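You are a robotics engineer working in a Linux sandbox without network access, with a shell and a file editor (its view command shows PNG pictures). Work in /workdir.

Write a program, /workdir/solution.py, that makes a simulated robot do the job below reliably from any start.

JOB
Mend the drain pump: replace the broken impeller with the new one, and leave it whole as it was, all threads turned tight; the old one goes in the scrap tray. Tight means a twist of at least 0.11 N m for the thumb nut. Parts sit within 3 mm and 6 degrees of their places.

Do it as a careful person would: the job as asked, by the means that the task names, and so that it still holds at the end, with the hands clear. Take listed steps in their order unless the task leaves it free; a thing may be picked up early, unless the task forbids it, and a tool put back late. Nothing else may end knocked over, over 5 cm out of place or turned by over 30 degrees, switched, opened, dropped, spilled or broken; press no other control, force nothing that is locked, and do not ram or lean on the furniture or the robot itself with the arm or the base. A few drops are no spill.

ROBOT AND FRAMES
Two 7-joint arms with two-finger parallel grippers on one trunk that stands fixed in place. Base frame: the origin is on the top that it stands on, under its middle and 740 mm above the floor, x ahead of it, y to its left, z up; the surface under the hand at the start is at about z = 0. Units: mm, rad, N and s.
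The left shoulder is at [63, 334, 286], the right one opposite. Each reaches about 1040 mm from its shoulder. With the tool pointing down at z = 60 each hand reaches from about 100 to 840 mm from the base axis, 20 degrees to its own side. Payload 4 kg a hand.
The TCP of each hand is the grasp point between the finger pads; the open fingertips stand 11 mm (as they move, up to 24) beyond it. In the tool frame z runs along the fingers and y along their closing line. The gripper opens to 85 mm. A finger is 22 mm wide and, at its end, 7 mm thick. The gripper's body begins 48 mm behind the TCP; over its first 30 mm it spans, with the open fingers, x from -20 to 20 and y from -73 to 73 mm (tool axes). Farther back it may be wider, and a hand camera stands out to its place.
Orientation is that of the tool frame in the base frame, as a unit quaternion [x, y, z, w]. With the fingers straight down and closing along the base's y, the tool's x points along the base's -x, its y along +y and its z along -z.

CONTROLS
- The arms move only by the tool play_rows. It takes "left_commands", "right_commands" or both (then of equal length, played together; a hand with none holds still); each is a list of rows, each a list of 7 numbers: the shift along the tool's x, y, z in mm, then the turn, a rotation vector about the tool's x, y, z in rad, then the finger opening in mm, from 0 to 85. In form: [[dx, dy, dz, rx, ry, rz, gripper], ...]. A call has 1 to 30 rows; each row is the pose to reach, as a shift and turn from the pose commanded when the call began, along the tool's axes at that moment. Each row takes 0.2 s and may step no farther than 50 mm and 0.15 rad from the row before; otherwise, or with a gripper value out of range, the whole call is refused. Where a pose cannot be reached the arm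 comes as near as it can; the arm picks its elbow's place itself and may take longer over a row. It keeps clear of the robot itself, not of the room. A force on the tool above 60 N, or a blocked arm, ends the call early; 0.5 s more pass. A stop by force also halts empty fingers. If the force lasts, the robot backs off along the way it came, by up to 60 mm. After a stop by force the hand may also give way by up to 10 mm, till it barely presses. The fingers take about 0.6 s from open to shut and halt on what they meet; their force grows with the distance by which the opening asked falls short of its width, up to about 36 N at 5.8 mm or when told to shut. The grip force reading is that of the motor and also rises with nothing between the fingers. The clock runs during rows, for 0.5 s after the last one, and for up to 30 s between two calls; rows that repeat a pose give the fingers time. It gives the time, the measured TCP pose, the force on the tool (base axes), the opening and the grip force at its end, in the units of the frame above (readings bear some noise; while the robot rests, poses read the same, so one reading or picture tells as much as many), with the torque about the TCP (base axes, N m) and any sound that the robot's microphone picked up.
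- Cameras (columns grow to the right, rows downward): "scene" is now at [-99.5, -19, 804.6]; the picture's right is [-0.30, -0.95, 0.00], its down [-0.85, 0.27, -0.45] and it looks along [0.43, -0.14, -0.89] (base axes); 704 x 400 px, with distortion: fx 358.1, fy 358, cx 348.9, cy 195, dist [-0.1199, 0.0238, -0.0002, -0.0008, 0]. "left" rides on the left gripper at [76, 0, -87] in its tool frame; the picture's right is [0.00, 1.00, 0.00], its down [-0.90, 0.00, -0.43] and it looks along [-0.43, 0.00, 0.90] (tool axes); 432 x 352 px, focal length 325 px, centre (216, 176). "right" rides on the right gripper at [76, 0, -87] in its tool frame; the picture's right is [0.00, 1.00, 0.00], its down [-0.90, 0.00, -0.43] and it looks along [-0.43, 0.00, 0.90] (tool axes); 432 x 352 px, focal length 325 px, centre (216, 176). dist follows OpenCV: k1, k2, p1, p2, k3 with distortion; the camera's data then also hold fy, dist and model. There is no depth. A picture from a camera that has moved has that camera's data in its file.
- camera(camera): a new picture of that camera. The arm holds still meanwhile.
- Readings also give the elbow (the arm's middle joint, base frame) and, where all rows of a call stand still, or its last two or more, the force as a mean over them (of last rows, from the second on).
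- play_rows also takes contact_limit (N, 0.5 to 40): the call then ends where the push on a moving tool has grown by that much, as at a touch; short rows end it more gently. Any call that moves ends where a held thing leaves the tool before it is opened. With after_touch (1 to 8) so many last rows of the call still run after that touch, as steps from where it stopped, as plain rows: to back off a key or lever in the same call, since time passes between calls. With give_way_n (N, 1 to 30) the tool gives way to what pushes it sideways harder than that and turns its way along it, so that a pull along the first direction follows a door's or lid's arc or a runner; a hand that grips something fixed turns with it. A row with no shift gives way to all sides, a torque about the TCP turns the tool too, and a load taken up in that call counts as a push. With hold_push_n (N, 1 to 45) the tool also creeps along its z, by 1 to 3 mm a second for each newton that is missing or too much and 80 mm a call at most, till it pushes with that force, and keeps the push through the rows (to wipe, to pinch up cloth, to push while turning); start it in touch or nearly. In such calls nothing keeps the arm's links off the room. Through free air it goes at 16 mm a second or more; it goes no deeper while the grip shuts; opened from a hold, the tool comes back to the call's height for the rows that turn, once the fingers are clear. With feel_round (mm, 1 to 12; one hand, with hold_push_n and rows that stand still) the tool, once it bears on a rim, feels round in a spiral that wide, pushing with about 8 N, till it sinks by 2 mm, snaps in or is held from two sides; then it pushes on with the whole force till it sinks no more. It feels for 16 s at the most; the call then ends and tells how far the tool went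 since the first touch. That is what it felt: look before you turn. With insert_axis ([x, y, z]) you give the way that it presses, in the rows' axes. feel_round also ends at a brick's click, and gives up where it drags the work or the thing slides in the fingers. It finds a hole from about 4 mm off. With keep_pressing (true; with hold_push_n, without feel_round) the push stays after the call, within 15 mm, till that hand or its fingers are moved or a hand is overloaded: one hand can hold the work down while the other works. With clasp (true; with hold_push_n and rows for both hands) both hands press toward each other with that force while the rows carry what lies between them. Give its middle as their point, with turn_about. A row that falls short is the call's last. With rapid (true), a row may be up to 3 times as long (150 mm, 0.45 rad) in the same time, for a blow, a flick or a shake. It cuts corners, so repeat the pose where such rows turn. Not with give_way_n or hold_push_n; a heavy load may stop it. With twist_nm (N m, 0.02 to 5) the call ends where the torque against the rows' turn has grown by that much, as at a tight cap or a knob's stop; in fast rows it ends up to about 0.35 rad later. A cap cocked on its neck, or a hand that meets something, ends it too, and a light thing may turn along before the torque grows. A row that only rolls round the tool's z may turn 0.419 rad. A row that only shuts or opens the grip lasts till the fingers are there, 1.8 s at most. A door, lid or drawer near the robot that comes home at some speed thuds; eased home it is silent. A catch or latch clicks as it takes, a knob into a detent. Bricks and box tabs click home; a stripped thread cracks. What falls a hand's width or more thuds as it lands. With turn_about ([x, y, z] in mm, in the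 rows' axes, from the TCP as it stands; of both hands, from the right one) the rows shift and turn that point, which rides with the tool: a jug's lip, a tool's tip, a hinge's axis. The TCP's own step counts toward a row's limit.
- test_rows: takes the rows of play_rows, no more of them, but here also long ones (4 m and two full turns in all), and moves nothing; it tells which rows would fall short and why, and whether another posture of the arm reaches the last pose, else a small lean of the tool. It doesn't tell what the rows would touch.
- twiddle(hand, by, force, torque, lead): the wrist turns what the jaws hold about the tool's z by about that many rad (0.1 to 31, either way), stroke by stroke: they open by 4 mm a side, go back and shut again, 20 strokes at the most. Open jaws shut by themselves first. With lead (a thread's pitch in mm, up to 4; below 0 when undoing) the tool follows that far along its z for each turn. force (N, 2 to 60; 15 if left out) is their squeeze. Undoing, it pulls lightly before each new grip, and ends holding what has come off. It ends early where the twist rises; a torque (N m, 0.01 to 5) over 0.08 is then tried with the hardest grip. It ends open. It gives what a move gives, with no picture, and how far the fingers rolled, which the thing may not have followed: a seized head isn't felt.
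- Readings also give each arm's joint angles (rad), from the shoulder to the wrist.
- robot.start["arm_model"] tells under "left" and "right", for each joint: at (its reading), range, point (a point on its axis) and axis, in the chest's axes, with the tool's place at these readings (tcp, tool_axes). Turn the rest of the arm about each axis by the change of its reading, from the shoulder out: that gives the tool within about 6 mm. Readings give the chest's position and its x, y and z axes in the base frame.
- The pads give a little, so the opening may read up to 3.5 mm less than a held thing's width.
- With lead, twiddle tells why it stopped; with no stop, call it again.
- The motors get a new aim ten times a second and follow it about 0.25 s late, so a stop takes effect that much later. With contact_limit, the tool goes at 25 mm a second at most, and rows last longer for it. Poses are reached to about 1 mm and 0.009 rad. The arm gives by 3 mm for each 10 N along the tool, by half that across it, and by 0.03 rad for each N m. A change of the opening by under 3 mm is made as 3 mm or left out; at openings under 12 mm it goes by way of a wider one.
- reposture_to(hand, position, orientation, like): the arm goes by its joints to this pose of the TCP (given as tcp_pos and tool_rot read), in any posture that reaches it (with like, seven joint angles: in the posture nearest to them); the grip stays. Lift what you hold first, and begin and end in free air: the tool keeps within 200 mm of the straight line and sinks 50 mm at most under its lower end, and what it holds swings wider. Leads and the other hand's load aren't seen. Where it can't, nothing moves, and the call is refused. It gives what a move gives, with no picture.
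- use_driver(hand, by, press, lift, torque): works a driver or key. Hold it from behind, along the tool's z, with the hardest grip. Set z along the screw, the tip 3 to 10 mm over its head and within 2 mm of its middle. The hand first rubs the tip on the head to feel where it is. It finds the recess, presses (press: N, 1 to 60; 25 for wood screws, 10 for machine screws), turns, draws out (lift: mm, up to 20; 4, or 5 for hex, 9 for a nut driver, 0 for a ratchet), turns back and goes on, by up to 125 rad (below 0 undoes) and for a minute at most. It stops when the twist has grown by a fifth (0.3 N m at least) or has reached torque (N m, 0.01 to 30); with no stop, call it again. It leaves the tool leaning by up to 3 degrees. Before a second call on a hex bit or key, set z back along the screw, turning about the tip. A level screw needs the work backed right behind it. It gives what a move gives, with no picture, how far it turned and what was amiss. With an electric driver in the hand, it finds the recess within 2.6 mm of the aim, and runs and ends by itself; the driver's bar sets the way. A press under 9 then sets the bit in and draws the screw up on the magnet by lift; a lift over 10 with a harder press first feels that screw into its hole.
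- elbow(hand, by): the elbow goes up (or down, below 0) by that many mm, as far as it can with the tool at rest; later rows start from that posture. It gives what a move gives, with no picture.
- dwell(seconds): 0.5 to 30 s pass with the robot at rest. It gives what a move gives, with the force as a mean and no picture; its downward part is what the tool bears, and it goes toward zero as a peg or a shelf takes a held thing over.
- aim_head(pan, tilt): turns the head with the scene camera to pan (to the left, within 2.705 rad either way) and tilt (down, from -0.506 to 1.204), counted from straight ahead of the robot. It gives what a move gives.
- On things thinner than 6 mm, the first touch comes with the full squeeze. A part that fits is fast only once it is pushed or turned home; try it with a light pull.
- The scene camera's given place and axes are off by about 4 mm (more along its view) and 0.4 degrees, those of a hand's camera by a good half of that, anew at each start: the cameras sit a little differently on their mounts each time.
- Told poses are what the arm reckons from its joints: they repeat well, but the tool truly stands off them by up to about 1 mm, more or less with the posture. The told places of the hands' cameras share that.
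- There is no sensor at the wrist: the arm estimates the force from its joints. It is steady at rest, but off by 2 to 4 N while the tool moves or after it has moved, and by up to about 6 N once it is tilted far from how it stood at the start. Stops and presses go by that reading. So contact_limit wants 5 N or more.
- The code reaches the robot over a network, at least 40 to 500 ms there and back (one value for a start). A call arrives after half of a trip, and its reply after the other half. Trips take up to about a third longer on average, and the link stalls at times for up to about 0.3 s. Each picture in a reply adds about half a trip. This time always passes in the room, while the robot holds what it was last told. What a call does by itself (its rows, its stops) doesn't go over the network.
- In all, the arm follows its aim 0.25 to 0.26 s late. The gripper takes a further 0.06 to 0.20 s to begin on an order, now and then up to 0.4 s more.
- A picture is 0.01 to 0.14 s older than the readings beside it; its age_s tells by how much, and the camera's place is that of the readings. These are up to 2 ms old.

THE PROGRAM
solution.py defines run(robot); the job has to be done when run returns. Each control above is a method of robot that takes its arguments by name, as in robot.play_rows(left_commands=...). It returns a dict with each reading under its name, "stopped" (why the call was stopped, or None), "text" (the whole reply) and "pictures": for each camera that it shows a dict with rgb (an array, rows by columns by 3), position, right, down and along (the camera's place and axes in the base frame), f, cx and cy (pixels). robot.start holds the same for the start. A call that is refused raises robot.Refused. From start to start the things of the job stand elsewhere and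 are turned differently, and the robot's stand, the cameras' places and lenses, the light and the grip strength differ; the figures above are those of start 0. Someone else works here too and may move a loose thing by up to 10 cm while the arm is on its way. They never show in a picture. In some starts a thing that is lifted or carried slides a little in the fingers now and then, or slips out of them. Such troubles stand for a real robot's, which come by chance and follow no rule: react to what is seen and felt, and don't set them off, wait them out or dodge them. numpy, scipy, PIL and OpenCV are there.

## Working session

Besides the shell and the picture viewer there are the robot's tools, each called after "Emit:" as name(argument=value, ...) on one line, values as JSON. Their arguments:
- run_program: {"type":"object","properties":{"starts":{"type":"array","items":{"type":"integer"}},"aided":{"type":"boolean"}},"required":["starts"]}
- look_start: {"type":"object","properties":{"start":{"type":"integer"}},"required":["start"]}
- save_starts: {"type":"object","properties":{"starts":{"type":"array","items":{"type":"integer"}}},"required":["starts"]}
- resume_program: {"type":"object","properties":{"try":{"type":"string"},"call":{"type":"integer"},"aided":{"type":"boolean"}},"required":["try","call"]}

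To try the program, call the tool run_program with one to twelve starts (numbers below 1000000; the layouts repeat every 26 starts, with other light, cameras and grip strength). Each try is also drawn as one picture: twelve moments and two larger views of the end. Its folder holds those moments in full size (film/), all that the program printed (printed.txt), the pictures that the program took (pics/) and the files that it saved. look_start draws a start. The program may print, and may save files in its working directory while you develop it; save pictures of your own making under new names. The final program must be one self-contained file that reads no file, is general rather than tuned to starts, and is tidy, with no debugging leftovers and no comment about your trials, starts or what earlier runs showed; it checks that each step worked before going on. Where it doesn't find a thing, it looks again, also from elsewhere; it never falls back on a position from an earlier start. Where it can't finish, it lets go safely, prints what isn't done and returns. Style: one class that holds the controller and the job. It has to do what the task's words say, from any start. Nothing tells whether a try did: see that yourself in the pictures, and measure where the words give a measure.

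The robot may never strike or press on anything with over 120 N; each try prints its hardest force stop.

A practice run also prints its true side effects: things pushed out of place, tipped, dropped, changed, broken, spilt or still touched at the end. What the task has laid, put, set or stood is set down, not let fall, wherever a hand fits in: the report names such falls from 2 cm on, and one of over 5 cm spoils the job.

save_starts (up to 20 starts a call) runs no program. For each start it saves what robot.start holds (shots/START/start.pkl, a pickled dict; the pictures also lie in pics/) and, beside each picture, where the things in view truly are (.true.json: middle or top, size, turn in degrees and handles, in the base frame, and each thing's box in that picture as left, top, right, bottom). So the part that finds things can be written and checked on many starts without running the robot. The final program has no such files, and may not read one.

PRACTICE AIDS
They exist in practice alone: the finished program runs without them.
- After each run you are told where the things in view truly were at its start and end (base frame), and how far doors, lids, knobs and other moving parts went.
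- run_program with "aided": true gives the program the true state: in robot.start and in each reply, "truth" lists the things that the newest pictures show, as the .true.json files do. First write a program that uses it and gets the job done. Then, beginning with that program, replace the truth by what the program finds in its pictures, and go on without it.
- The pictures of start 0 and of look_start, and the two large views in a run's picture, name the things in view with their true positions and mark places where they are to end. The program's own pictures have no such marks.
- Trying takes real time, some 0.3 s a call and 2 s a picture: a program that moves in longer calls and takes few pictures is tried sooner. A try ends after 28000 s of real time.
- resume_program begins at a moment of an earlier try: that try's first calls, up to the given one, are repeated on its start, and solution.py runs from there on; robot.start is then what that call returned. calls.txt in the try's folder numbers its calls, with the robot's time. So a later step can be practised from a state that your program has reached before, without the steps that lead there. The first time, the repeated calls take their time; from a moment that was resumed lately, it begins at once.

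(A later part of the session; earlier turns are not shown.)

View /workdir/dev/a.png

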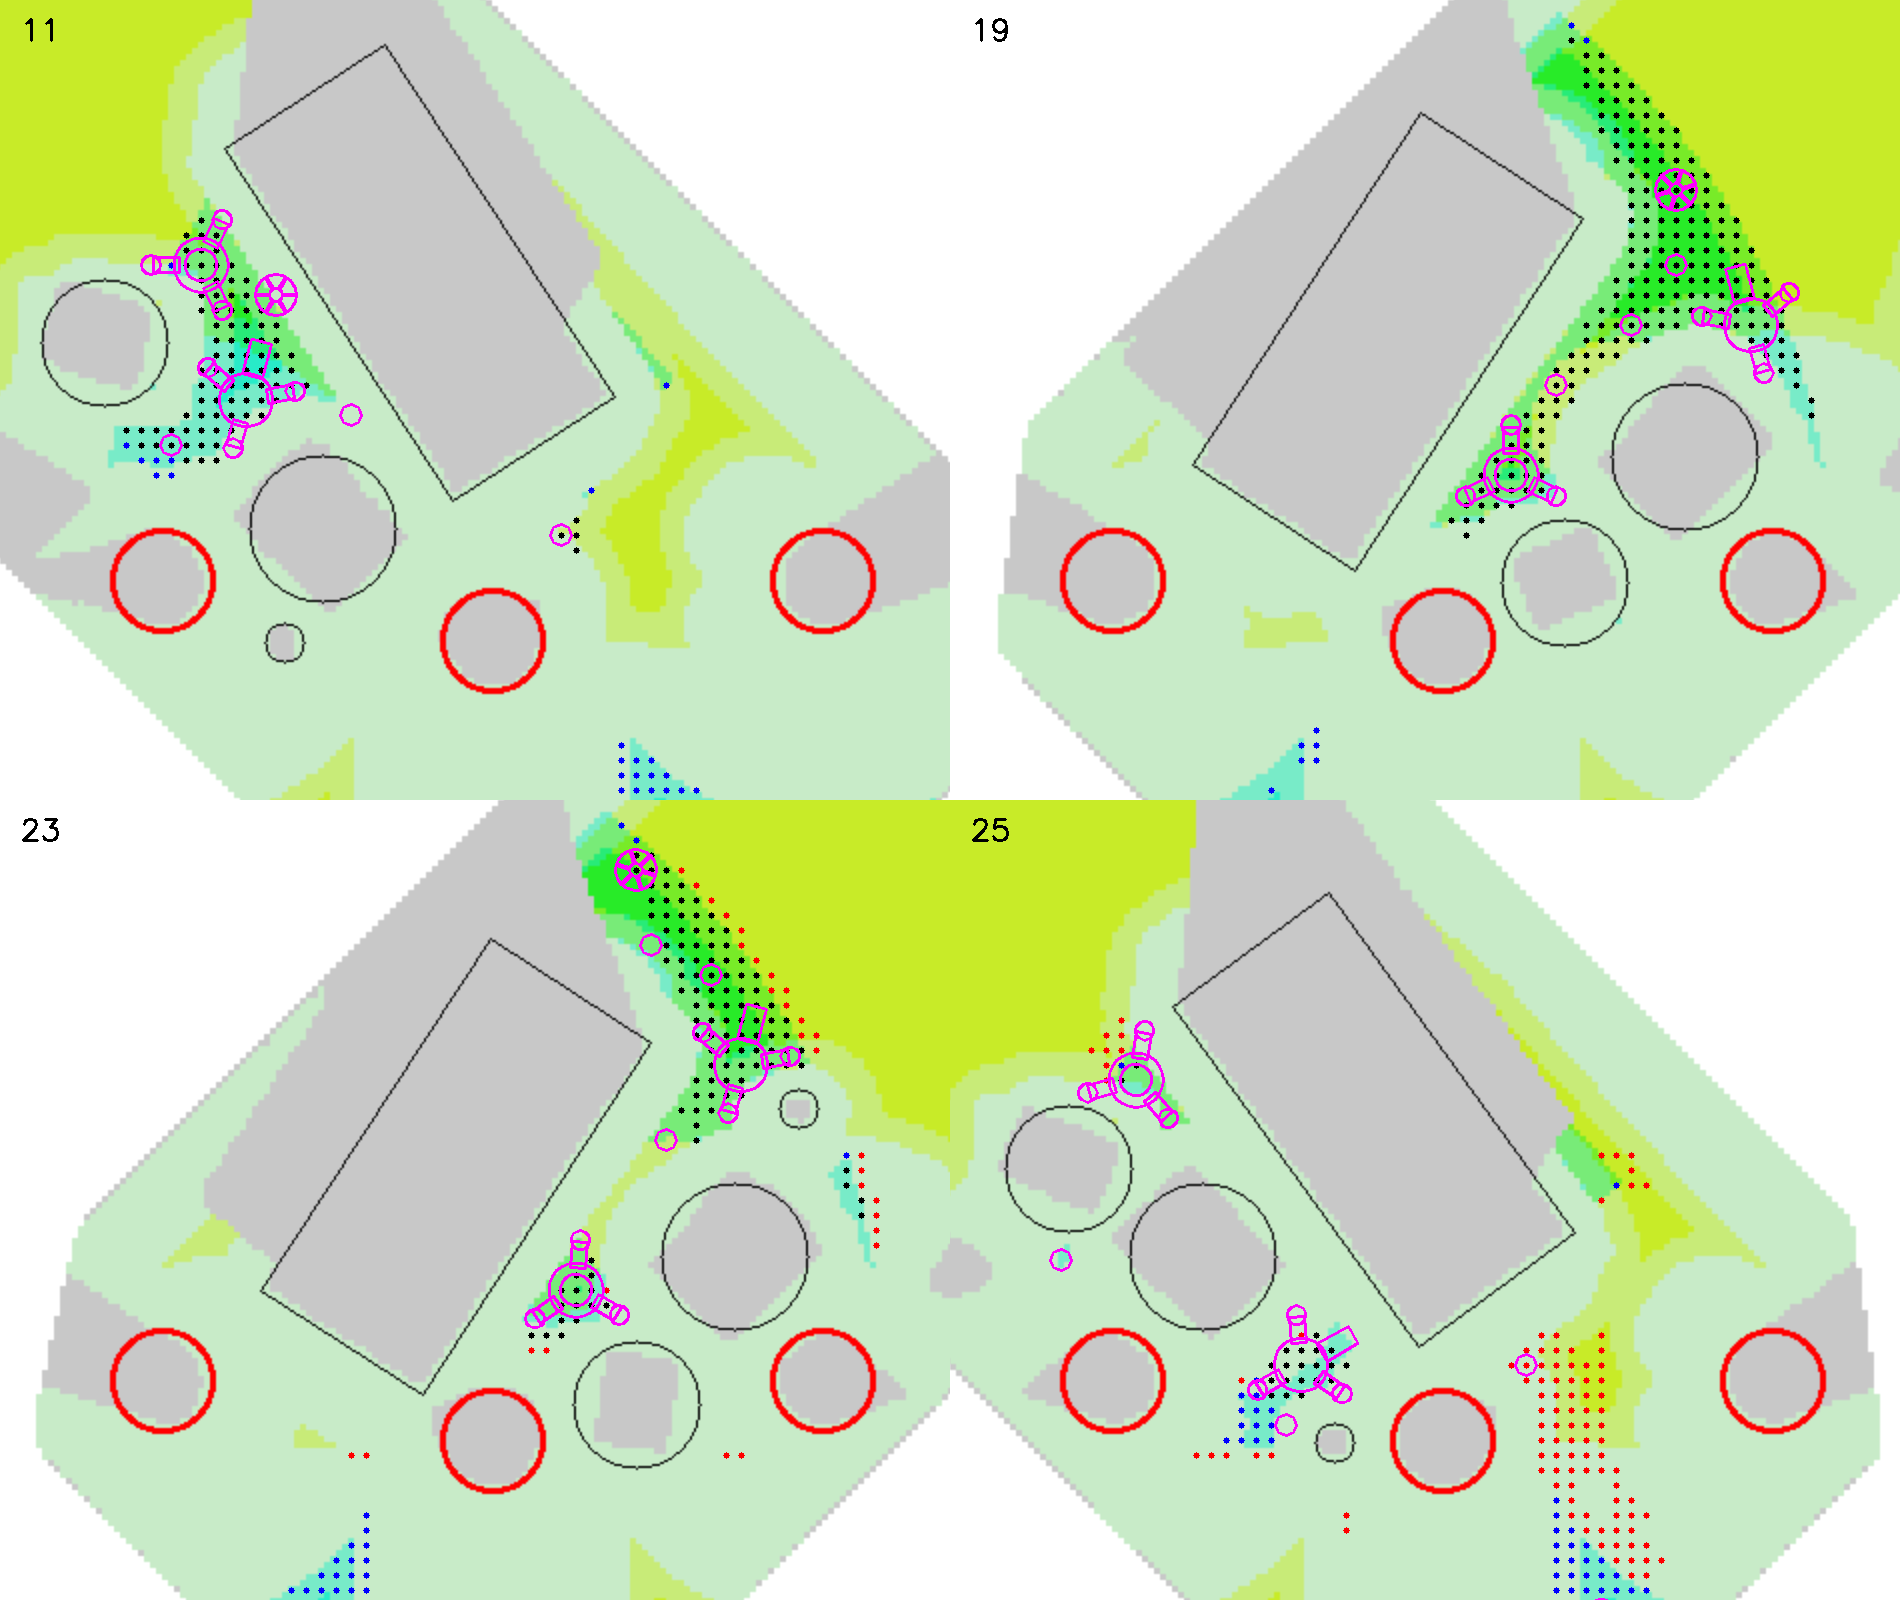

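```bash
cd /workdir/dev; cat src/a_head* src/b_vision*
```

```text
"""Mends the drain pump: takes it apart, swaps the impeller and puts it together again.

Poses are 4 x 4 matrices in the base frame (mm, rad). A part's own frame lies in the middle of its
underside, with z up; the pump's x points at the stud opposite the spout.
"""
import re
from itertools import product
from types import SimpleNamespace as Record

import cv2
import numpy as np
from numpy.linalg import inv, norm
from scipy.spatial.transform import Rotation

_, ACROSS, UP = np.eye(3)
TURN = 2 * np.pi


def frame(at=(0, 0, 0), turn=(0, 0, 0)):
    """Poses from positions and rotation vectors, either of which may be a stack."""
    at, turn = np.broadcast_arrays(np.array(at, float), np.array(turn, float))
    pose = np.zeros(at.shape[:-1] + (4, 4))
    pose[..., :3, :3] = Rotation.from_rotvec(turn.reshape(-1, 3).copy()).as_matrix().reshape(at.shape + (3,))
    pose[..., :3, 3], pose[..., 3, 3] = at, 1
    return pose


def upright(at=(0, 0, 0), yaw=0.0):
    return frame(at, np.multiply.outer(yaw, UP))


def raised(pose, by):
    return frame(np.multiply.outer(by, UP)) @ pose


def pitched(angle):
    return frame(turn=np.multiply.outer(angle, ACROSS))


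def drawn_back(tool, by):
    return tool @ frame(-by * UP)


def carry(pose, points):
    return points @ np.swapaxes(pose[..., :3, :3], -1, -2) + pose[..., None, :3, 3]


def rotvec(pose):
    return Rotation.from_matrix(pose[..., :3, :3].reshape(-1, 3, 3)).as_rotvec().reshape(pose.shape[:-2] + (3,))


def yaw_of(pose):
    return np.arctan2(-pose[..., 0, 1], pose[..., 1, 1])


def tilt_of(pose):
    return np.arccos(np.clip(abs(pose[..., 2, 2]), 0, 1))


def apart(one, other):
    """The level distance between poses."""
    return norm(one[..., :2, 3] - other[..., :2, 3], axis=-1)


def circle(radius, z, at=(0, 0)):
    angles = np.linspace(0, TURN, 8 * int(2 + radius / 6), endpoint=False)
    return np.c_[at[0] + radius * np.cos(angles), at[1] + radius * np.sin(angles), np.full(len(angles), z)]


def drum(radius, low, high, at=(0, 0)):
    return np.r_[circle(radius, low, at), circle(radius, high, at)]


def bar(near, far, width, low, high, yaw=0.0):
    corners = [(x, y, z) for z in (low, high) for x in (near, far) for y in (-width / 2, width / 2)]
    return carry(upright(yaw=yaw), np.array(corners, float))


def block(low, high, radius=0.0, half=(0, 0), at=(0, 0)):
    """An upright obstacle: a rectangle widened by a radius, between two heights."""
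    return frame((*at, (low + high) / 2)), np.array([*half, (high - low) / 2]), radius


def placed(pose, *blocks):
    return [(pose @ centre, half, radius) for centre, half, radius in blocks]


# The robot.
SHOULDER = {'left': np.array([60, 330, 285.7]), 'right': np.array([60, -330, 285.7])}
SIDE = {'left': 1, 'right': -1}
OTHER = {'left': 'right', 'right': 'left'}
UPPER_ARM, FOREARM, WRIST = 420.8, 314.3, 309.5
DOWN = np.diag([-1.0, 1.0, -1.0, 1.0])
CAMERA = frame((76, 0, -87), (0, -np.radians(25.5), 0)) @ upright(yaw=TURN / 4)
FINGERTIP = (20, 28, 40, 50, 54, 70, 85), (24.1, 23.9, 22.8, 21.1, 20.3, 16.5, 11)
TRUNK = [block(0, 150, 58), block(0, 850, 0, (95, 45), (-135, 0))]
TRUNK += [block(0, 350, 55, at=shoulder[:2]) for shoulder in SHOULDER.values()]
REACH = 246, 728
TWIST = np.radians([45, 315])
READY, RAISED = (0.04, 0, 1.46, 0, 1.64, 0), (-0.2, 0, 1.0, 0, 1.2, 0)
YAWS = np.radians(np.arange(0, 360, 15))
ROLLS = np.radians([-100, -50, 0, 50, 100])
LEANS = np.radians([0, 8, -8, 15, -15, 22, -22, 29, -29])
OPEN, SHUT = 85, 0
STAND_OFF, HOVER = 55, 138
TIGHT = 0.17

# The things: convex solids and rings to find them by, blocks to keep clear of, and how to hold them.
ARMS = np.radians([0, 115, -115])
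STUDS = 50 * np.c_[np.cos(ARMS), np.sin(ARMS)]
STUD_TOP, SHAFT_TOP, THREAD_START, PITCH = 109, 79, 102, 1.0
PLATE = bar(-59.5, 59.5, 148.6, 10, 10.3)
LUGS = [placed(upright(yaw=yaw), block(0, 7, 9.5, (12, 0), (38, 0)))[0] for yaw in ARMS]
VANES = [bar(7, 20.1, 1.9, 3, 13, (k + 0.5) * TURN / 6) for k in range(6)]
TRAY_RIM = np.concatenate([circle(9, 26, (x, y)) for x in (-31, 31) for y in (-41, 41)])
PUMP = Record(
    solids=[PLATE, drum(60.6, 54.4, 62), drum(2.6, 62, SHAFT_TOP)]
    + [drum(2.8, 62, 89, at) for at in STUDS]
    + [np.r_[drum(3, 96, 107, at), circle(2, STUD_TOP, at)] for at in STUDS],
    rings=[circle(22.7, 62.9), circle(26.7, 62.9), circle(2.35, SHAFT_TOP)] + [circle(2, STUD_TOP, at) for at in STUDS],
    blocks=[block(0, 12, 2, (60, 75)), block(0, 113, 62), block(0, 127, 17)],
    core=58, face=62, radius=75, period=TURN)
CHAMBER = Record(
    solids=[drum(26.8, 0, 28), drum(9.9, -60, -25, (0, 14))[:, [2, 0, 1]]]
    + [drum(9.3, 0, 6.4, at) for at in STUDS] + [bar(22, 48, 14.5, 0, 6.4, yaw) for yaw in ARMS],
    rings=[circle(26.8, 28), circle(11.8, 28)] + [circle(3.3, 6.4, at) for at in STUDS],
    blocks=[block(0, 28, 27), block(0, 25, 11, (13, 0), (-38, 0)), *LUGS],
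    core=26, face=22, radius=61, period=TURN,
    entry=STUD_TOP, width=54, opening=68, tips=19, grips=np.radians([20, -20, 45, -45, 135, -135, 160, -160]))
COVER = Record(
    solids=[drum(27, 0, 6), np.r_[drum(14.2, 6, 36), circle(15.8, 32.3)]]
    + [drum(9.3, 0, 6, at) for at in STUDS] + [bar(22, 48, 14.9, 0, 6, yaw) for yaw in ARMS],
    rings=[circle(14.1, 36), circle(11.3, 36)] + [circle(3.25, 6, at) for at in STUDS],
    blocks=[block(0, 7, 27), block(0, 36, 16), *LUGS],
    core=26, face=10, radius=60, period=TURN,
    entry=STUD_TOP, width=30, opening=46, tips=16.5, grips=YAWS[abs(np.sin(2 * YAWS)) > 0.8])
IMPELLER = Record(
    solids=[drum(20.2, 0, 3), drum(6.9, 3, 21)] + VANES,
    rings=[circle(6.9, 21), circle(3.1, 21)] + [vane[4:] for vane in VANES],
    blocks=[block(0, 21, 22)],
    core=19, face=7, radius=21, period=TURN / 6,
    entry=SHAFT_TOP, width=40, opening=54, tips=0.7, grips=np.radians(np.arange(0, 360, 60)))
NUT = Record(
    solids=[drum(10.3, 5, 16)], rings=[circle(3.2, 16)], blocks=[block(0, 16, 12)],
    core=10, face=13, radius=11, period=0,
    entry=STUD_TOP, width=21, opening=31, tips=4.2, grips=YAWS)
TRAY = Record(
    solids=[np.r_[TRAY_RIM, TRAY_RIM * (0.95, 0.95, 0)]], rings=[TRAY_RIM],
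    blocks=[block(0, 27, 2, (0, 48), (x, 0)) for x in (-38, 38)] + [block(0, 27, 2, (38, 0), (0, y)) for y in (-48, 48)],
    core=42, face=13, radius=64, period=TURN / 2, floor=4)
LEAFLET = Record(slope=np.radians(30), length=305, width=420, foot=193)

# How far a fit may move a pose: along x, y, z, and about them.
STANDING = np.array([4, 4, 0.01, 1e-4, 1e-4, 0.1])
HELD = np.array([4, 4, 0.05, 1e-3, 1e-3, 0.1])
FREE = np.array([4, 4, 4, 0.1, 0.1, 0.1])
GOOD_FIT = 0.36

# The top-down map of the table.
CELL = 3
GRID = np.stack(np.meshgrid(np.arange(-600, 1000, CELL), np.arange(-1000, 1000, CELL), [0], indexing='ij'),
                -1)[:, :, 0].astype(float)


class PumpRepair:
    """The controller of the two arms and the job that they do."""

    def __init__(self, robot):
        def thing(name, shape, colour, seat=None, place='pump'):
            return Record(name=name, shape=shape, colour=colour, seat=seat, place=place, rise=0, pose=None,
                          hold=None, taker=None)

        self.robot = robot
        self.reading = robot.start
        self.hand = self.main = self.held = self.home = None
        self.grip = OPEN
        self.bias = {hand: np.zeros(3) for hand in SIDE}
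        self.lens = {}
        self.pump = thing('pump', PUMP, 'dark', place='table')
        self.tray = thing('scrap tray', TRAY, 'red', place='table')
        self.old = thing('broken impeller', IMPELLER, 'brown', upright((0, 0, 64)))
        self.new = thing('new impeller', IMPELLER, 'pale', upright((0, 0, 64)), 'table')
        self.chamber = thing('pump chamber', CHAMBER, 'grey', upright((0, 0, 62)))
        self.cover = thing('inlet cover', COVER, 'pale', upright((0, 0, 90)))
        self.nuts = [thing(f'thumb nut {k + 1}', NUT, 'blue', upright((*at, 96))) for k, at in enumerate(STUDS)]
        self.things = [self.pump, self.tray, self.old, self.new, self.chamber, self.cover, *self.nuts]
        self.fixtures = list(TRUNK)
        self.bare = np.zeros(GRID.shape[:2], bool)
        self.table = np.ones(GRID.shape[:2], bool)

    # ------------------------------------------------------------------ pictures

    def look(self, camera=None):
        camera = camera or self.hand
        view = self.develop(self.robot.camera(camera=camera)['pictures'][camera], camera)
        if camera in SIDE:
            self.bias[camera] = view.tool[:3, 3] - self.reading[camera + '_tcp_pos']
        return view

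    def develop(self, picture, camera):
        """Turns a picture into a pinhole view with its edge directions and colour classes."""
        rgb = picture['rgb'].astype(np.float32)
        centre = np.array([picture['cx'], picture['cy']]) - 0.5
        if 'dist' in picture:
            matrix = np.array([[picture['f'], 0, centre[0]], [0, picture['fy'], centre[1]], [0, 0, 1]])
            pinhole = np.array([[picture['f'], 0, centre[0]], [0, picture['f'], centre[1]], [0, 0, 1]])
            rgb = cv2.undistort(rgb, matrix, np.array(picture['dist'], float), None, pinhole)
        told = np.eye(4)
        told[:3] = np.c_[picture['right'], picture['down'], picture['along'], picture['position']]
        image = cv2.GaussianBlur(rgb, (0, 0), 0.7)
        slope = (cv2.Sobel(image, -1, 1, 0) + 1j * cv2.Sobel(image, -1, 0, 1)) / 8
        edges = (slope ** 2).sum(2) / ((abs(slope) ** 2).sum(2) + 16)
        edges = cv2.GaussianBlur(edges.real, (0, 0), 0.9) + 1j * cv2.GaussianBlur(edges.imag, (0, 0), 0.9)
        red, light, blue = np.log(image + 6).transpose(2, 0, 1)
        red, blue = red - light, blue - light
        green = (red + blue < -0.14) & (red < 0.12) & (blue < -0.08)
        light = light - np.median(light[green] if green.any() else light)
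        plain = ~green & (red < 0.2) & (blue - red < 0.15)
        colours = dict(green=green, blue=blue - red > 0.2, red=(red > 0.45) & (blue > -0.45),
                       brown=(red > 0.2) & (red < 0.45) & (blue < -0.28), pale=plain & (light > -0.4),
                       grey=plain & (light > -1.1), dark=plain & (light < -0.35))
        view = Record(image=image, edges=edges, colours=colours, focal=picture['f'], centre=centre, fingers=[],
                      camera=told @ self.lens.get(camera, np.eye(4)),
                      doubt=np.array([0, 0, 0 if camera in self.lens else 4, 0, 0, 0]))
        if camera in SIDE:
            view.tool = told @ inv(CAMERA)
            view.fingers = [carry(view.tool, solid) for solid in self.fingers(self.reading[camera + '_gripper_width'])]
        return view

    @staticmethod
    def fingers(width):
        """Convex solids that cover the fingers and their links, in the tool frame."""
        tip, inner = np.interp(width, *FINGERTIP), width / 2
        pad = (inner - 1, tip + 1), (inner + 8, tip + 1), (inner - 1, tip - 45), (inner + 24, tip - 45)
        link = (inner + 3, tip - 40), (inner + 24, tip - 40), (inner + 3, -62), (75, -62), (62, tip - 55)
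        return [np.array([(x, side * y, z) for x in (-half, half) for y, z in section])
                for side in (1, -1) for half, section in ((12, pad), (20, link))]

    @staticmethod
    def project(view, points, camera=None):
        camera = view.camera if camera is None else camera
        local = (points - camera[:3, 3]) @ camera[:3, :3]
        return view.focal * local[..., :2] / np.maximum(local[..., 2:], 5) + view.centre

    @staticmethod
    def sample(image, pixels, outside=0):
        column, row = np.moveaxis(np.round(pixels).astype(int), -1, 0)
        inside = (column > 1) & (row > 1) & (column < image.shape[1] - 2) & (row < image.shape[0] - 2)
        return np.where(inside, image[row * inside, column * inside], outside)

    # ------------------------------------------------------------------ fitting outlines

    def pose_of(self, part):
        if part.place == 'pump':
            return None if self.pump.pose is None else self.pump.pose @ raised(part.seat, part.rise)
        return self.tool() @ part.hold if part.place == 'hand' else part.pose

    def body(self, part, what):
        """A thing's solids or rings in its own frame; the pump's include those of the parts on it."""
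        own = list(getattr(part.shape, what))
        if part is self.pump:
            own += [carry(raised(other.seat, other.rise), piece) for other in self.things if other.place == 'pump'
                    for piece in getattr(other.shape, what)]
        return own

    def heights(self, view, part, pose):
        """For each pixel, the top of the highest known solid in it."""
        solids = [carry(pose, solid) for solid in self.body(part, 'solids')]
        for other in self.things:
            counted = other is part or (other.place == 'pump' and part is self.pump)
            if not counted and other is not self.tray and self.pose_of(other) is not None:
                solids += [carry(self.pose_of(other), solid) for solid in other.shape.solids]
        layers = sorted(((solid[:, 2].max(), solid) for solid in solids), key=lambda layer: layer[0])
        heights = np.full(view.image.shape[:2], -50, np.float32)
        for top, solid in layers + [(999, finger) for finger in view.fingers]:
            hull = cv2.convexHull(np.round(16 * self.project(view, solid).clip(-4000, 4000)).astype(np.int32))
            cv2.fillConvexPoly(heights, hull, float(top), shift=4)
        return heights

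    def outline(self, view, part, pose, only_round=False):
        """Points on the thing's visible edges, in its own frame, with the edges' normals in the picture."""
        heights = self.heights(view, part, pose)
        points, normals = [np.zeros((0, 3))], [np.zeros((0, 2))]
        for what, step_down in (('solids', 0.3), ('rings', -0.3)):
            for piece in self.body(part, what):
                radii = norm(piece[:, :2], axis=1)
                if only_round and (len(piece) <= 8 or np.ptp(radii) > 2):
                    continue
                corners = carry(pose, piece)
                top, pixels = corners[:, 2].max(), self.project(view, corners)
                first = cv2.convexHull(pixels.astype(np.float32), returnPoints=False)[:, 0]
                second = np.roll(first, -1)
                sides = pixels[second] - pixels[first]
                lengths = norm(sides, axis=1) + 1e-9
                ends = np.cumsum(lengths)
                along = np.linspace(0, ends[-1], int(np.clip(ends[-1] / 2.5, 10, 400)), endpoint=False)
                side = np.searchsorted(ends, along, 'right')
                back = ((ends[side] - along) / lengths[side])[:, None]
                spots = pixels[second[side]] - back * sides[side]
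                outward = sides[side][:, ::-1] * (1, -1) / lengths[side, None]
                seen = ((self.sample(heights, spots - 2.5 * outward, 999) < top + 0.3)
                        & (self.sample(heights, spots + 2.5 * outward, 999) < top - step_down))
                points.append((back * piece[first[side]] + (1 - back) * piece[second[side]])[seen])
                normals.append(outward[seen])
        return np.concatenate(points), np.concatenate(normals)

    def slide(self, view, part, pose, reach, only_round=False):
        """The level shift of the pose that lays the outline best along the picture's edges, and its score."""
        points, normals = self.outline(view, part, pose, only_round)
        step = 2 * norm(pose[:3, 3] + part.shape.face * UP - view.camera[:3, 3]) / view.focal
        steps = step * np.arange(-np.ceil(reach / step), np.ceil(reach / step) + 1)
        shifts = np.stack(np.meshgrid(steps, steps, [0]), -1).reshape(-1, 3)
        edges = self.sample(view.edges, self.project(view, carry(pose, points) + shifts[:, None]))
        scores = (edges @ (normals @ (1, -1j)) ** 2).real / (len(points) + 15)
        return frame(shifts[scores.argmax()]) @ pose, scores.max()

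    def edge_marks(self, view, part, pose, reach):
        """The outline's points, and where along its normals the picture's edges really lie."""
        points, normals = self.outline(view, part, pose)
        if not len(points):
            return points, normals, np.zeros(0), np.zeros(0)
        pixels = self.project(view, carry(pose, points))
        steps = np.arange(-reach - 1, reach + 1.01, 0.5)
        probes = (pixels[:, None] + steps[:, None] * normals[:, None]).astype(np.float32)
        profile = cv2.remap(view.image, probes, None, cv2.INTER_LINEAR, borderMode=cv2.BORDER_REPLICATE)
        slope = norm(profile[:, 2:] - profile[:, :-2], axis=2)
        before, here, after = slope[:, :-2], slope[:, 1:-1], slope[:, 2:]
        merit = here * (here >= before) * (here >= after) * np.exp(-(steps[2:-2] / reach) ** 2)
        best = np.arange(len(points)), merit.argmax(1)
        bend = np.minimum(before[best] - 2 * here[best] + after[best], -1e-3)
        offsets = steps[2:-2][best[1]] + np.clip(0.25 * (before[best] - after[best]) / bend, -0.5, 0.5)
        return points, normals, (pixels * normals).sum(1) + offsets, np.minimum(here[best] / 20, 1) * merit.any(1)

    def fit(self, views, part, guess, spread, starts=None):
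        """Refines a pose on the edges of one or more views; gives it and the correction of their camera."""
        scale, change = np.r_[spread, views[0].doubt], np.zeros(12)

        def moved(change):
            shift, turn, lens_shift, lens_turn = (change * scale).reshape(4, 3)
            return frame(guess[:3, 3] + shift, turn) @ frame(-guess[:3, 3]) @ guess, frame(lens_shift, lens_turn)

        def misfit(change):
            pose, lens = moved(change)
            return np.concatenate([
                weights * ((self.project(view, carry(pose, points), view.camera @ lens) * normals).sum(1) - targets)
                for view, (points, normals, targets, weights) in zip(views, marks)])

        for reach in (4, 3, 2, 1.5, 1.5):
            pose, lens = moved(change)
            marks = [self.edge_marks(Record(**{**vars(view), 'camera': view.camera @ lens}), part, start, reach)
                     for view, start in zip(views, starts or [pose] * len(views))]
            errors = misfit(change)
            slopes = np.stack([misfit(change + nudge) - errors for nudge in 1e-3 * np.eye(12)], 1) / 1e-3
            step = np.zeros(12)
            for softness in (20 if starts else 2, 1, 0.5, 0.3, 0.3):
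                trust = slopes.T / (1 + ((errors + slopes @ step) / (softness * reach)) ** 2)
                step = -np.linalg.solve(trust @ slopes + 4 * np.eye(12), trust @ errors + 4 * change)
            change, starts = change + step, None
        return moved(change)

    def match(self, view, part, guess, reach=5, spin=False, spread=STANDING):
        """The pose near the guess (with spin, at any yaw) that fits the picture best, and how well it does."""
        pose = guess
        if part is not self.tray:
            pose, reach = self.slide(view, part, guess, reach, only_round=spin)[0], 1
        if spin or part is self.tray:
            count = int(spin * part.shape.period * part.shape.radius / 2.6) + 1
            yaws = (np.arange(count) - count // 2) * part.shape.period / count
            pose = max((self.slide(view, part, pose @ upright(yaw=yaw), reach) for yaw in yaws),
                       key=lambda found: found[1])[0]
        pose, lens = self.fit([view], part, pose, spread)
        return pose, self.slide(Record(**{**vars(view), 'camera': view.camera @ lens}), part, pose, 0)[1]

    # ------------------------------------------------------------------ finding things

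    def from_above(self, view, colour, height):
        """A colour class of the view, laid out on the map as if it lay at that height."""
        return self.sample(view.colours[colour], self.project(view, GRID + height * UP))

    def hints(self, views, part):
        """Places with a patch of the thing's colour and size, those amid bare table first."""
        def mean(mask, inner, outer):
            steps = CELL * np.arange(-(outer // CELL), outer // CELL + 1)
            radii = np.hypot(steps, steps[:, None])
            ring = np.float32((radii >= inner) & (radii <= outer))
            return cv2.filter2D(np.float32(mask), -1, ring / ring.sum())

        shape, response = part.shape, 0
        for view in views:
            inside = mean(self.from_above(view, part.colour, shape.face), 0, shape.core)
            around = mean(self.from_above(view, 'green', shape.face), shape.radius + 6, shape.radius + 21)
            response = np.maximum(response, inside * (around + 0.5 * (part.colour in ('red', 'blue'))) * self.table)
        found = []
        while response.max() > 0.2 and len(found) < 6:
            at = GRID[np.unravel_index(response.argmax(), response.shape)]
            response[norm(GRID - at, axis=2) < shape.radius + 15] = 0
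            found.append(upright(at))
        return [hint for hint in found if not self.taken(part, hint)]

    def taken(self, part, pose):
        """Whether a place is that of the pump or of another thing that looks the same."""
        return any(other is not part and other.place == 'table' and other.pose is not None
                   and apart(pose, other.pose) < other.shape.core + 5
                   for other in self.things if other is self.pump or other.colour == part.colour)

    def recognise(self, view, part):
        """Finds a thing that stands on the table, where it was last seen or else anywhere in the view."""
        found = [] if part.pose is None else [self.match(view, part, part.pose, 8, spin=part is not self.pump)]
        if not found or found[0][1] < GOOD_FIT + 0.12 or not self.coloured(view, part, found[0][0]):
            found += [self.match(view, part, hint, 6 + part.shape.core / 2, spin=True)
                      for hint in self.hints([view], part)]
        found = [(pose, score) for pose, score in found if score > GOOD_FIT and self.coloured(view, part, pose)]
        if found:
            part.pose = max(found, key=lambda candidate: candidate[1])[0]
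        return bool(found)

    def coloured(self, view, part, pose):
        face = carry(pose, circle(0.7 * part.shape.core, part.shape.face))
        return self.sample(view.colours[part.colour], self.project(view, face)).mean() > 0.2

    def check_hold(self, view):
        """Measures how the held part lies in the fingers; it may have slid down or tipped since it was taken."""
        part = self.held
        pads = view.tool @ frame(15 * UP)
        gripped = inv(self.pose_of(part)) @ pads
        fits = [self.match(view, part, self.pose_of(part), 2, spread=HELD)]
        for drop, tip in product((0, 3, 6), (0, 0.2, -0.2, 0.4, -0.4)):
            pose, score = self.match(view, part, raised(pads @ pitched(tip) @ inv(gripped), -drop), 6, spread=FREE)
            fits.append((pose, score - 0.07 - 0.02 * apart(pose @ gripped, pads)))
        pose, score = max(fits, key=lambda found: found[1])
        if score > GOOD_FIT - 0.1:
            part.hold = inv(view.tool) @ pose

    def rise_of(self, view, part):
        """How far a part stands above its seat in the pump, or None if it is not there."""
        seat = self.pump.pose @ part.seat
        pose = max((raised(seat, rise) for rise in range(-2, 50)), key=lambda pose: self.slide(view, part, pose, 0)[1])
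        pose, score = self.match(view, part, pose, 0, spread=FREE * (0.01, 0.01, 1, 1, 1, 1))
        if score > GOOD_FIT - 0.1 and self.coloured(view, part, pose):
            return pose[2, 3] - seat[2, 3] + 10 * tilt_of(pose)
        return None

    def looks_bare(self, view, pose):
        """Whether the table is bare where the held part is to stand, as far as it can be seen; notes where it is not."""
        under = self.distances(GRID + UP, placed(self.standing(pose), *self.held.shape.blocks)) < 7
        hidden = cv2.dilate(self.heights(view, self.held, self.pose_of(self.held)), np.ones((13, 13))) > 0
        covered = under & self.sample(~view.colours['green'] & ~hidden, self.project(view, GRID), False)
        if covered.sum() * CELL ** 2 < 120:
            return True
        self.bare &= ~covered
        return False

    def map_table(self, views):
        """Marks where the table lies, and where it was seen to be bare."""
        for view in views:
            self.bare |= self.from_above(view, 'green', 0).astype(bool)
        bare = cv2.morphologyEx(self.bare.astype(np.uint8), cv2.MORPH_CLOSE, np.ones((3, 3)))
        wide = cv2.morphologyEx(bare, cv2.MORPH_OPEN, np.ones((17, 17)))
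        if not wide.any():
            raise RuntimeError('the table is not to be seen')
        self.table = cv2.fillConvexPoly(np.zeros_like(wide), cv2.convexHull(cv2.findNonZero(wide)), 1) > 0
        self.bare = (bare > 0) & self.table

    def map_walls(self):
        """Walls stand along the table's back and may stand beyond its ends; the elbows keep farther from them."""
        top = carry(inv(self.pump.pose), GRID[self.table])
        (_, right, _), (back, left, _) = top.min(0), top.max(0)
        for at in (back + 1000, 0), (0, left + 1250), (0, right - 1250):
            self.fixtures += placed(self.pump.pose, block(0, 1500, 0, (1000, 1000), at),
                                    block(560, 1500, 90, (1000, 1000), at))

    def map_leaflet(self, views):
        """Fits the leaning board: pale just inside its border and not just outside."""
        def border(margin):
            across, upward = LEAFLET.width / 2 + margin, np.linspace(0, LEAFLET.length, 12)
            flat = [(0, side * across, up) for side in (-1, 1) for up in upward[1:-1]]
            flat += [(0, y, up) for y in np.linspace(-190, 190, 14) for up in (-margin, LEAFLET.length + margin)]
            return carry(pitched(LEAFLET.slope), np.array(flat))

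        def best(around, reach, step, yaws, margin):
            steps = np.arange(-reach, reach + 1, step)
            shifts = np.stack(np.meshgrid(steps, steps, [0]), -1).reshape(-1, 3)
            poses = np.concatenate([around @ upright(shifts, yaw) for yaw in yaws])
            fits = 0
            for view in views:
                inner, outer = (self.sample(view.colours['pale'], self.project(view, carry(poses, border(side))), edge)
                                for side, edge in ((-margin, False), (margin, True)))
                fits = fits | inner & ~outer
            return poses[fits.sum(1).argmax()], fits.mean(1).max()

        pose, _ = best(self.pump.pose @ frame((240, 0, 0)), 240, 12, np.radians(np.arange(-40, 41, 4)), 10)
        pose, score = best(pose, 15, 3, np.radians(np.arange(-4, 5)), 5)
        if score > 0.3:
            half = LEAFLET.foot / 2, LEAFLET.width / 2
            self.fixtures += placed(pose @ pitched(LEAFLET.slope), block(0, LEAFLET.length + 12, 12, (0, half[1])))
            self.fixtures += placed(pose, block(0, 10, 5, half, (half[0], 0)))
```

```bash
cd /workdir/dev; cat src/c_arm* src/d_plan*
```

```text
    # ------------------------------------------------------------------ moving an arm

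    def tool(self):
        return frame(np.add(self.reading[self.hand + '_tcp_pos'], self.bias[self.hand]),
                     Rotation.from_quat(self.reading[self.hand + '_tool_rot']).as_rotvec())

    def width(self):
        return self.reading[self.hand + '_gripper_width']

    def send(self, rows, **options):
        """Plays rows; tells whether they were stopped. A part that leaves the fingers raises InterruptedError."""
        self.reading = self.robot.play_rows(**{self.hand + '_commands': np.array(rows, float).tolist()}, **options)
        self.grip = rows[-1][6]
        stopped = self.reading['stopped'] or ''
        if self.held and ('left the tool' in stopped or self.width() < self.held.shape.width / 2):
            raise InterruptedError
        return bool(stopped)

    def rows_to(self, poses):
        """Rows that lead from where the tool stands through the poses."""
        steps, rows, last = inv(self.tool()) @ poses, [], np.zeros(3)
        for step, turn in zip(steps, rotvec(steps)):
            windings = np.outer(1 + TURN * np.arange(-1, 2) / max(norm(turn), 1e-9), turn)
            last = windings[norm(windings - last, axis=1).argmin()]
            rows.append([*step[:3, 3], *last, self.grip])
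        return rows

    def rows_in_reach(self, rows):
        text = self.robot.test_rows(**{self.hand + '_commands': np.array(rows, float).tolist()})['text']
        short = re.search(r'fall short: row (\d+)', text)
        return int(short.group(1)) - 1 if short else len(rows)

    def move(self, *waypoints, step=35, **options):
        """Goes straight from pose to pose; tells whether it was stopped."""
        poses = [self.tool()]
        for waypoint in waypoints:
            change = inv(poses[-1]) @ waypoint
            shift, turn = change[:3, 3], rotvec(change)
            shares = np.linspace(0, 1, int(max(norm(shift) / step, norm(turn) / 0.12)) + 2)[1:, None]
            poses += list(poses[-1] @ frame(shares * shift, shares * turn))
        return self.follow(np.array(poses[1:]), **options)

    def follow(self, poses, **options):
        for chunk in np.array_split(poses, (len(poses) + 19) // 20):
            if norm((inv(self.tool()) @ chunk[0])[:3, 3]) > 49 or norm(rotvec(inv(self.tool()) @ chunk[0])) > 0.149:
                return True
            if self.send(self.rows_to(chunk), **options):
                return True
        return False

    def lower(self, goal, pushes):
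        """Sinks onto a pose with growing pushes; gives the height that is left."""
        for push in pushes:
            self.move(raised(goal, -1.5 - 0.3 * push), step=4, contact_limit=push)
            gap = self.tool()[2, 3] - goal[2, 3]
            if gap < 1.5:
                break
        return gap

    def squeeze(self, part):
        """Shuts the fingers; tells whether they hold something as wide as the part."""
        self.send([[0, 0, 0, 0, 0, 0, SHUT]])
        return abs(self.width() - part.shape.width) < 4

    def release(self, opening, back):
        """Opens the fingers and draws them straight back."""
        self.held = None
        self.send([[0, 0, -share * back, 0, 0, 0, opening] for share in (0, 0, 0.1, 0.3, 0.6, 1)])

    def swing(self, hand, *postures):
        """Takes an arm by its joints through postures, each a bearing and the six further angles."""
        side = SIDE[hand]
        joints = np.array(self.reading[hand + '_joint angles'])
        for bearing, angles in postures:
            start, end = joints, np.array([-side * bearing, *angles])
            count = int((abs(end - start) * (1, 1, 1, 1, 1, 1, 0.4)).max() / 0.5) + 1
            for joints in np.linspace(start, end, count + 1)[1:]:
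                roll, pitch = side * joints[::2] * (-1, 1, 1, 1), joints[1::2]
                pose = frame(SHOULDER[hand])
                for link, length in enumerate((UPPER_ARM, FOREARM, WRIST)):
                    pose = pose @ upright(yaw=roll[link]) @ pitched(pitch[link]) @ frame(length * UP)
                pose = pose @ upright(yaw=roll[3] + np.pi)
                self.reading = self.robot.reposture_to(
                    hand=hand, position=pose[:3, 3].tolist(), like=joints.tolist(),
                    orientation=Rotation.from_matrix(pose[:3, :3]).as_quat().tolist())
                if self.reading['stopped']:
                    raise RuntimeError(f'the {hand} arm met something on its way')

    def stowage(self, hand):
        """The bearing of the pump from an arm, and how far the arm leans away from it while it waits."""
        x, y, _ = self.pump.pose[:3, 3] - SHOULDER[hand]
        return np.arctan2(y, x), 0.55 if np.hypot(x, y) < 400 else 0.2

    def stow(self, hand):
        bearing, lean = self.stowage(hand)
        x, y, _ = self.reading[hand + '_tcp_pos'] - SHOULDER[hand]
        self.swing(hand, (np.arctan2(y, x), RAISED), (bearing, (-lean, 0, lean + 0.2, 0, 1.0, 0)))

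    def use(self, hand):
        """Brings an arm out; the other one waits upright."""
        if hand != self.hand:
            if self.hand:
                if not self.travel(self.polar_pose(self.hand, np.array([self.stowage(self.hand)[0], 330, 420, np.pi, 0, 0]))):
                    raise RuntimeError(f'the {self.hand} arm cannot make way')
                self.stow(self.hand)
            bearing = self.stowage(hand)[0]
            self.swing(hand, (bearing, RAISED), (bearing, READY))
            self.hand, self.grip = hand, OPEN

    # ------------------------------------------------------------------ keeping clear

    @staticmethod
    def polar(hand, poses):
        """Tool poses as the wrist's bearing and radius, the tool's height, its twist and its lean."""
        wrist = drawn_back(poses, WRIST)[..., :3, 3] - SHOULDER[hand]
        bearing = np.arctan2(wrist[..., 1], wrist[..., 0])
        turn = upright(yaw=-bearing) @ poses @ DOWN
        lean = np.cross(UP, turn[..., :3, 2]) / np.sinc(tilt_of(turn) / np.pi)[..., None]
        twist = yaw_of(frame(turn=-lean) @ turn) % TURN
        return np.stack([bearing, norm(wrist[..., :2], axis=-1), poses[..., 2, 3], twist, lean[..., 0], lean[..., 1]], -1)

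    @staticmethod
    def polar_pose(hand, states):
        """The tool poses of polar states, with the wrist drawn into its reach."""
        bearing, radius, height, twist, *lean = np.moveaxis(states, -1, 0)
        turn = frame(turn=np.stack([*lean, 0 * twist], -1)) @ upright(yaw=twist) @ DOWN
        rise = height - WRIST * turn[..., 2, 2] - SHOULDER[hand][2]
        radius = np.clip(radius, *(np.sqrt(np.maximum(reach ** 2 - rise ** 2, 0)) for reach in REACH))
        wrist = frame(np.stack([np.minimum(radius, 885 - 0.75 * rise), 0 * radius, rise], -1))
        return upright(SHOULDER[hand], bearing) @ wrist @ drawn_back(turn, -WRIST)

    @staticmethod
    def hanging(hand, at):
        """Tool poses straight down at given places, with the wrist in the middle of its range."""
        x, y, _ = np.moveaxis(at - SHOULDER[hand], -1, 0)
        return upright(at, np.arctan2(-y, -x)) @ DOWN

    def obstacles(self, hand, ignore=None):
        other = OTHER[hand]
        bearing, lean = self.stowage(other)
        blocks = self.fixtures + placed(upright(SHOULDER[other], bearing) @ pitched(-lean), block(0, UPPER_ARM + 50, 55))
        for thing in self.things:
            skipped = thing is self.held or thing is ignore or thing.place == 'pump'
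            if not skipped and thing.pose is not None:
                blocks += placed(thing.pose, *thing.shape.blocks)
        return blocks

    @staticmethod
    def distances(points, blocks):
        """How far each point is from the nearest block; below 0 inside."""
        least = np.inf
        for centre, half, radius in blocks:
            x, y, z = np.moveaxis(abs((points - centre[:3, 3]) @ centre[:3, :3]) - half, -1, 0)
            level = np.hypot(x.clip(0), y.clip(0)) - radius
            least = np.minimum(least, np.hypot(level.clip(0), z.clip(0)) + np.maximum(level, z).clip(None, 0))
        return least

    def balls(self, opening):
        """Spheres (x, y, z, radius) that stand for the hand and its load, in the tool frame."""
        tip, inner, link = np.interp(opening, *FINGERTIP), opening / 2, 39 + 16 * opening / OPEN
        half = [(x, inner + 3.5, tip - 4, 4) for x in (-7, 7)] + [(x, inner + 5, tip - 17, 6) for x in (-6, 6)]
        half += [(0, inner + 9, tip - 34, 13), (0, link, -52, 18), (0, link, -80, 18), (74, 10, -90, 14)]
        balls = [(x, side * y, z, radius) for side in (1, -1) for x, y, z, radius in half] + [(50, 0, -100, 22)]
        balls += [(0, 0, z, 45) for z in np.linspace(-90, -WRIST, 6)]
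        if self.held:
            balls += [(*at, 0) for at in carry(self.held.hold, np.concatenate(self.held.shape.solids)[::9])]
        return np.array(balls)

    def room(self, hand, poses, opening, ignore=None):
        """For each tool pose, how far the arm and its load are from the things and from the limits of its joints."""
        bearing, radius = self.polar(hand, poses)[:, :2].T
        wrist = drawn_back(poses, WRIST)[:, :3, 3]
        rise = wrist[:, 2] - SHOULDER[hand][2]
        span = np.hypot(radius, rise)
        within = span.clip(*REACH)
        lift = np.arctan2(radius, rise) - np.arccos((UPPER_ARM ** 2 + within ** 2 - FOREARM ** 2) / (2 * UPPER_ARM * within))
        bend = np.arccos((within ** 2 - UPPER_ARM ** 2 - FOREARM ** 2) / (2 * UPPER_ARM * FOREARM))
        elbow = upright(SHOULDER[hand], bearing) @ pitched(lift) @ frame(UPPER_ARM * UP) @ pitched(bend)
        bent = inv(elbow) @ poses
        way = np.where(bent[:, 0, 2] < 0, -1, 1)
        angles = (np.arctan2(bent[:, 1, 2], way * bent[:, 0, 2]), np.arccos(bent[:, 2, 2].clip(-1, 1)),
                  np.arctan2(bent[:, 2, 1], way * bent[:, 2, 0]))
        room = np.min([span - REACH[0], REACH[1] - span, bearing * 100 + 295, 295 - bearing * 100]
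                      + [100 * (limit - abs(angle)) for limit, angle in zip((1.3, 1.95, 2.4), angles)], 0)
        balls = self.balls(opening)
        forearm = wrist[:, None] + np.linspace(0.15, 1, 6)[:, None] * (elbow[:, :3, 3] - wrist)[:, None]
        points = np.concatenate([carry(poses, balls[:, :3]), forearm], 1)
        distances = self.distances(points, self.obstacles(hand, ignore))
        return np.minimum(room, (distances - np.r_[balls[:, 3], [45] * 6]).min(1))

    def ways(self, goal):
        """Free ways up, across and down to a pose as rows of poses, the clearest and shortest first."""
        start, end = self.polar(self.hand, np.array([self.tool(), goal]))
        wound = np.pi - SIDE[self.hand] * self.reading[self.hand + '_joint angles'][6]
        start[3] += TURN * np.round((wound - start[3]) / TURN)
        found = []
        for height in np.unique(np.maximum((0, 175, 260, 335, 410), max(start[2], end[2]))):
            for radius in None, 190, 260, 340, 430, 530:
                corners = np.array([start, start, start, end, end, end])
                corners[1:5, 2] = height
                if radius:
                    corners[2:4, 1] = radius
                states = np.concatenate([np.linspace(one, other, count) for one, other, count
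                                         in zip(corners, corners[1:], (8, 10, 36, 10, 8))])
                poses = self.polar_pose(self.hand, states)
                steps = inv(poses[:-1]) @ poses[1:]
                rows = np.maximum(norm(steps[:, :3, 3], axis=1) / 38, norm(rotvec(steps), axis=1) / 0.12) + 1e-6
                room = self.room(self.hand, poses, max(self.grip, self.width()))
                if room.min() > min(0, room[0], room[-1]) - 1.5:
                    marks = np.linspace(0, rows.sum(), int(rows.sum()) + 2)[1:]
                    spaced = np.stack([np.interp(marks, np.r_[0, rows.cumsum()], column) for column in states.T], 1)
                    found.append((rows @ (1 + ((25 - room[1:]).clip(0) / 8) ** 2), spaced))
        return [self.polar_pose(self.hand, states) for _, states in sorted(found, key=lambda way: way[0])[:3]]

    def travel(self, goal, *beyond):
        """Goes to a pose if it, and any beyond it, can be reached; tells whether the tool is there."""
        for way in self.ways(goal):
            trial = self.rows_to(np.array([*way[::-(len(way) // 29 + 1)][::-1], *beyond]))
            if self.rows_in_reach(trial) == len(trial):
                return not self.follow(way) and norm((inv(self.tool()) @ goal)[:3, 3]) < 12
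        return False

    def go_over(self, goals, stand_off, opening, ignore=None, costs=0, hands=None):
        """Picks the best of many tool poses and travels to stand off from it; gives it, or None if none will do."""
        hovers = drawn_back(goals, stand_off)
        for hand in hands or [self.hand]:
            room = np.minimum(self.room(hand, goals, opening, ignore), self.room(hand, hovers, opening, ignore))
            twist, lean = self.polar(hand, goals)[:, 3], tilt_of(goals)
            merit = room.clip(None, 20) - costs - 14 * (lean > 0.07) - 20 * lean - 2 * abs(twist - np.pi)
            if hand == self.hand:
                merit -= 2 * abs(twist - self.polar(hand, self.tool())[3])
            merit[room < 0] = -np.inf
            for _ in range(min(10, np.isfinite(merit).sum())):
                best = merit.argmax()
                self.use(hand)
                self.grip = SHUT if self.held else opening
                if self.travel(hovers[best], goals[best]):
                    return goals[best]
                merit -= (apart(goals, goals[best]) < 120) * (12 + 8 * (abs(twist - twist[best]) < 0.4))
                merit[best] = -np.inf
        return None

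    def free_rolls(self):
        """How far the tool can roll either way where it stands."""
        ends = []
        for limit in self.polar(self.hand, self.tool())[3] - TWIST[::-1]:
            rolls = np.linspace(0, limit, 31)
            room = self.room(self.hand, self.tool() @ upright(yaw=rolls[1:]), NUT.opening, self.pump)
            clear = min(np.cumprod(room > -10).sum(), self.rows_in_reach([[0, 0, 0, 0, 0, roll, self.grip] for roll in rolls[1:]]))
            ends.append(rolls[clear])
        return min(ends[0] + 0.05, 0), max(ends[1] - 0.05, 0)
```

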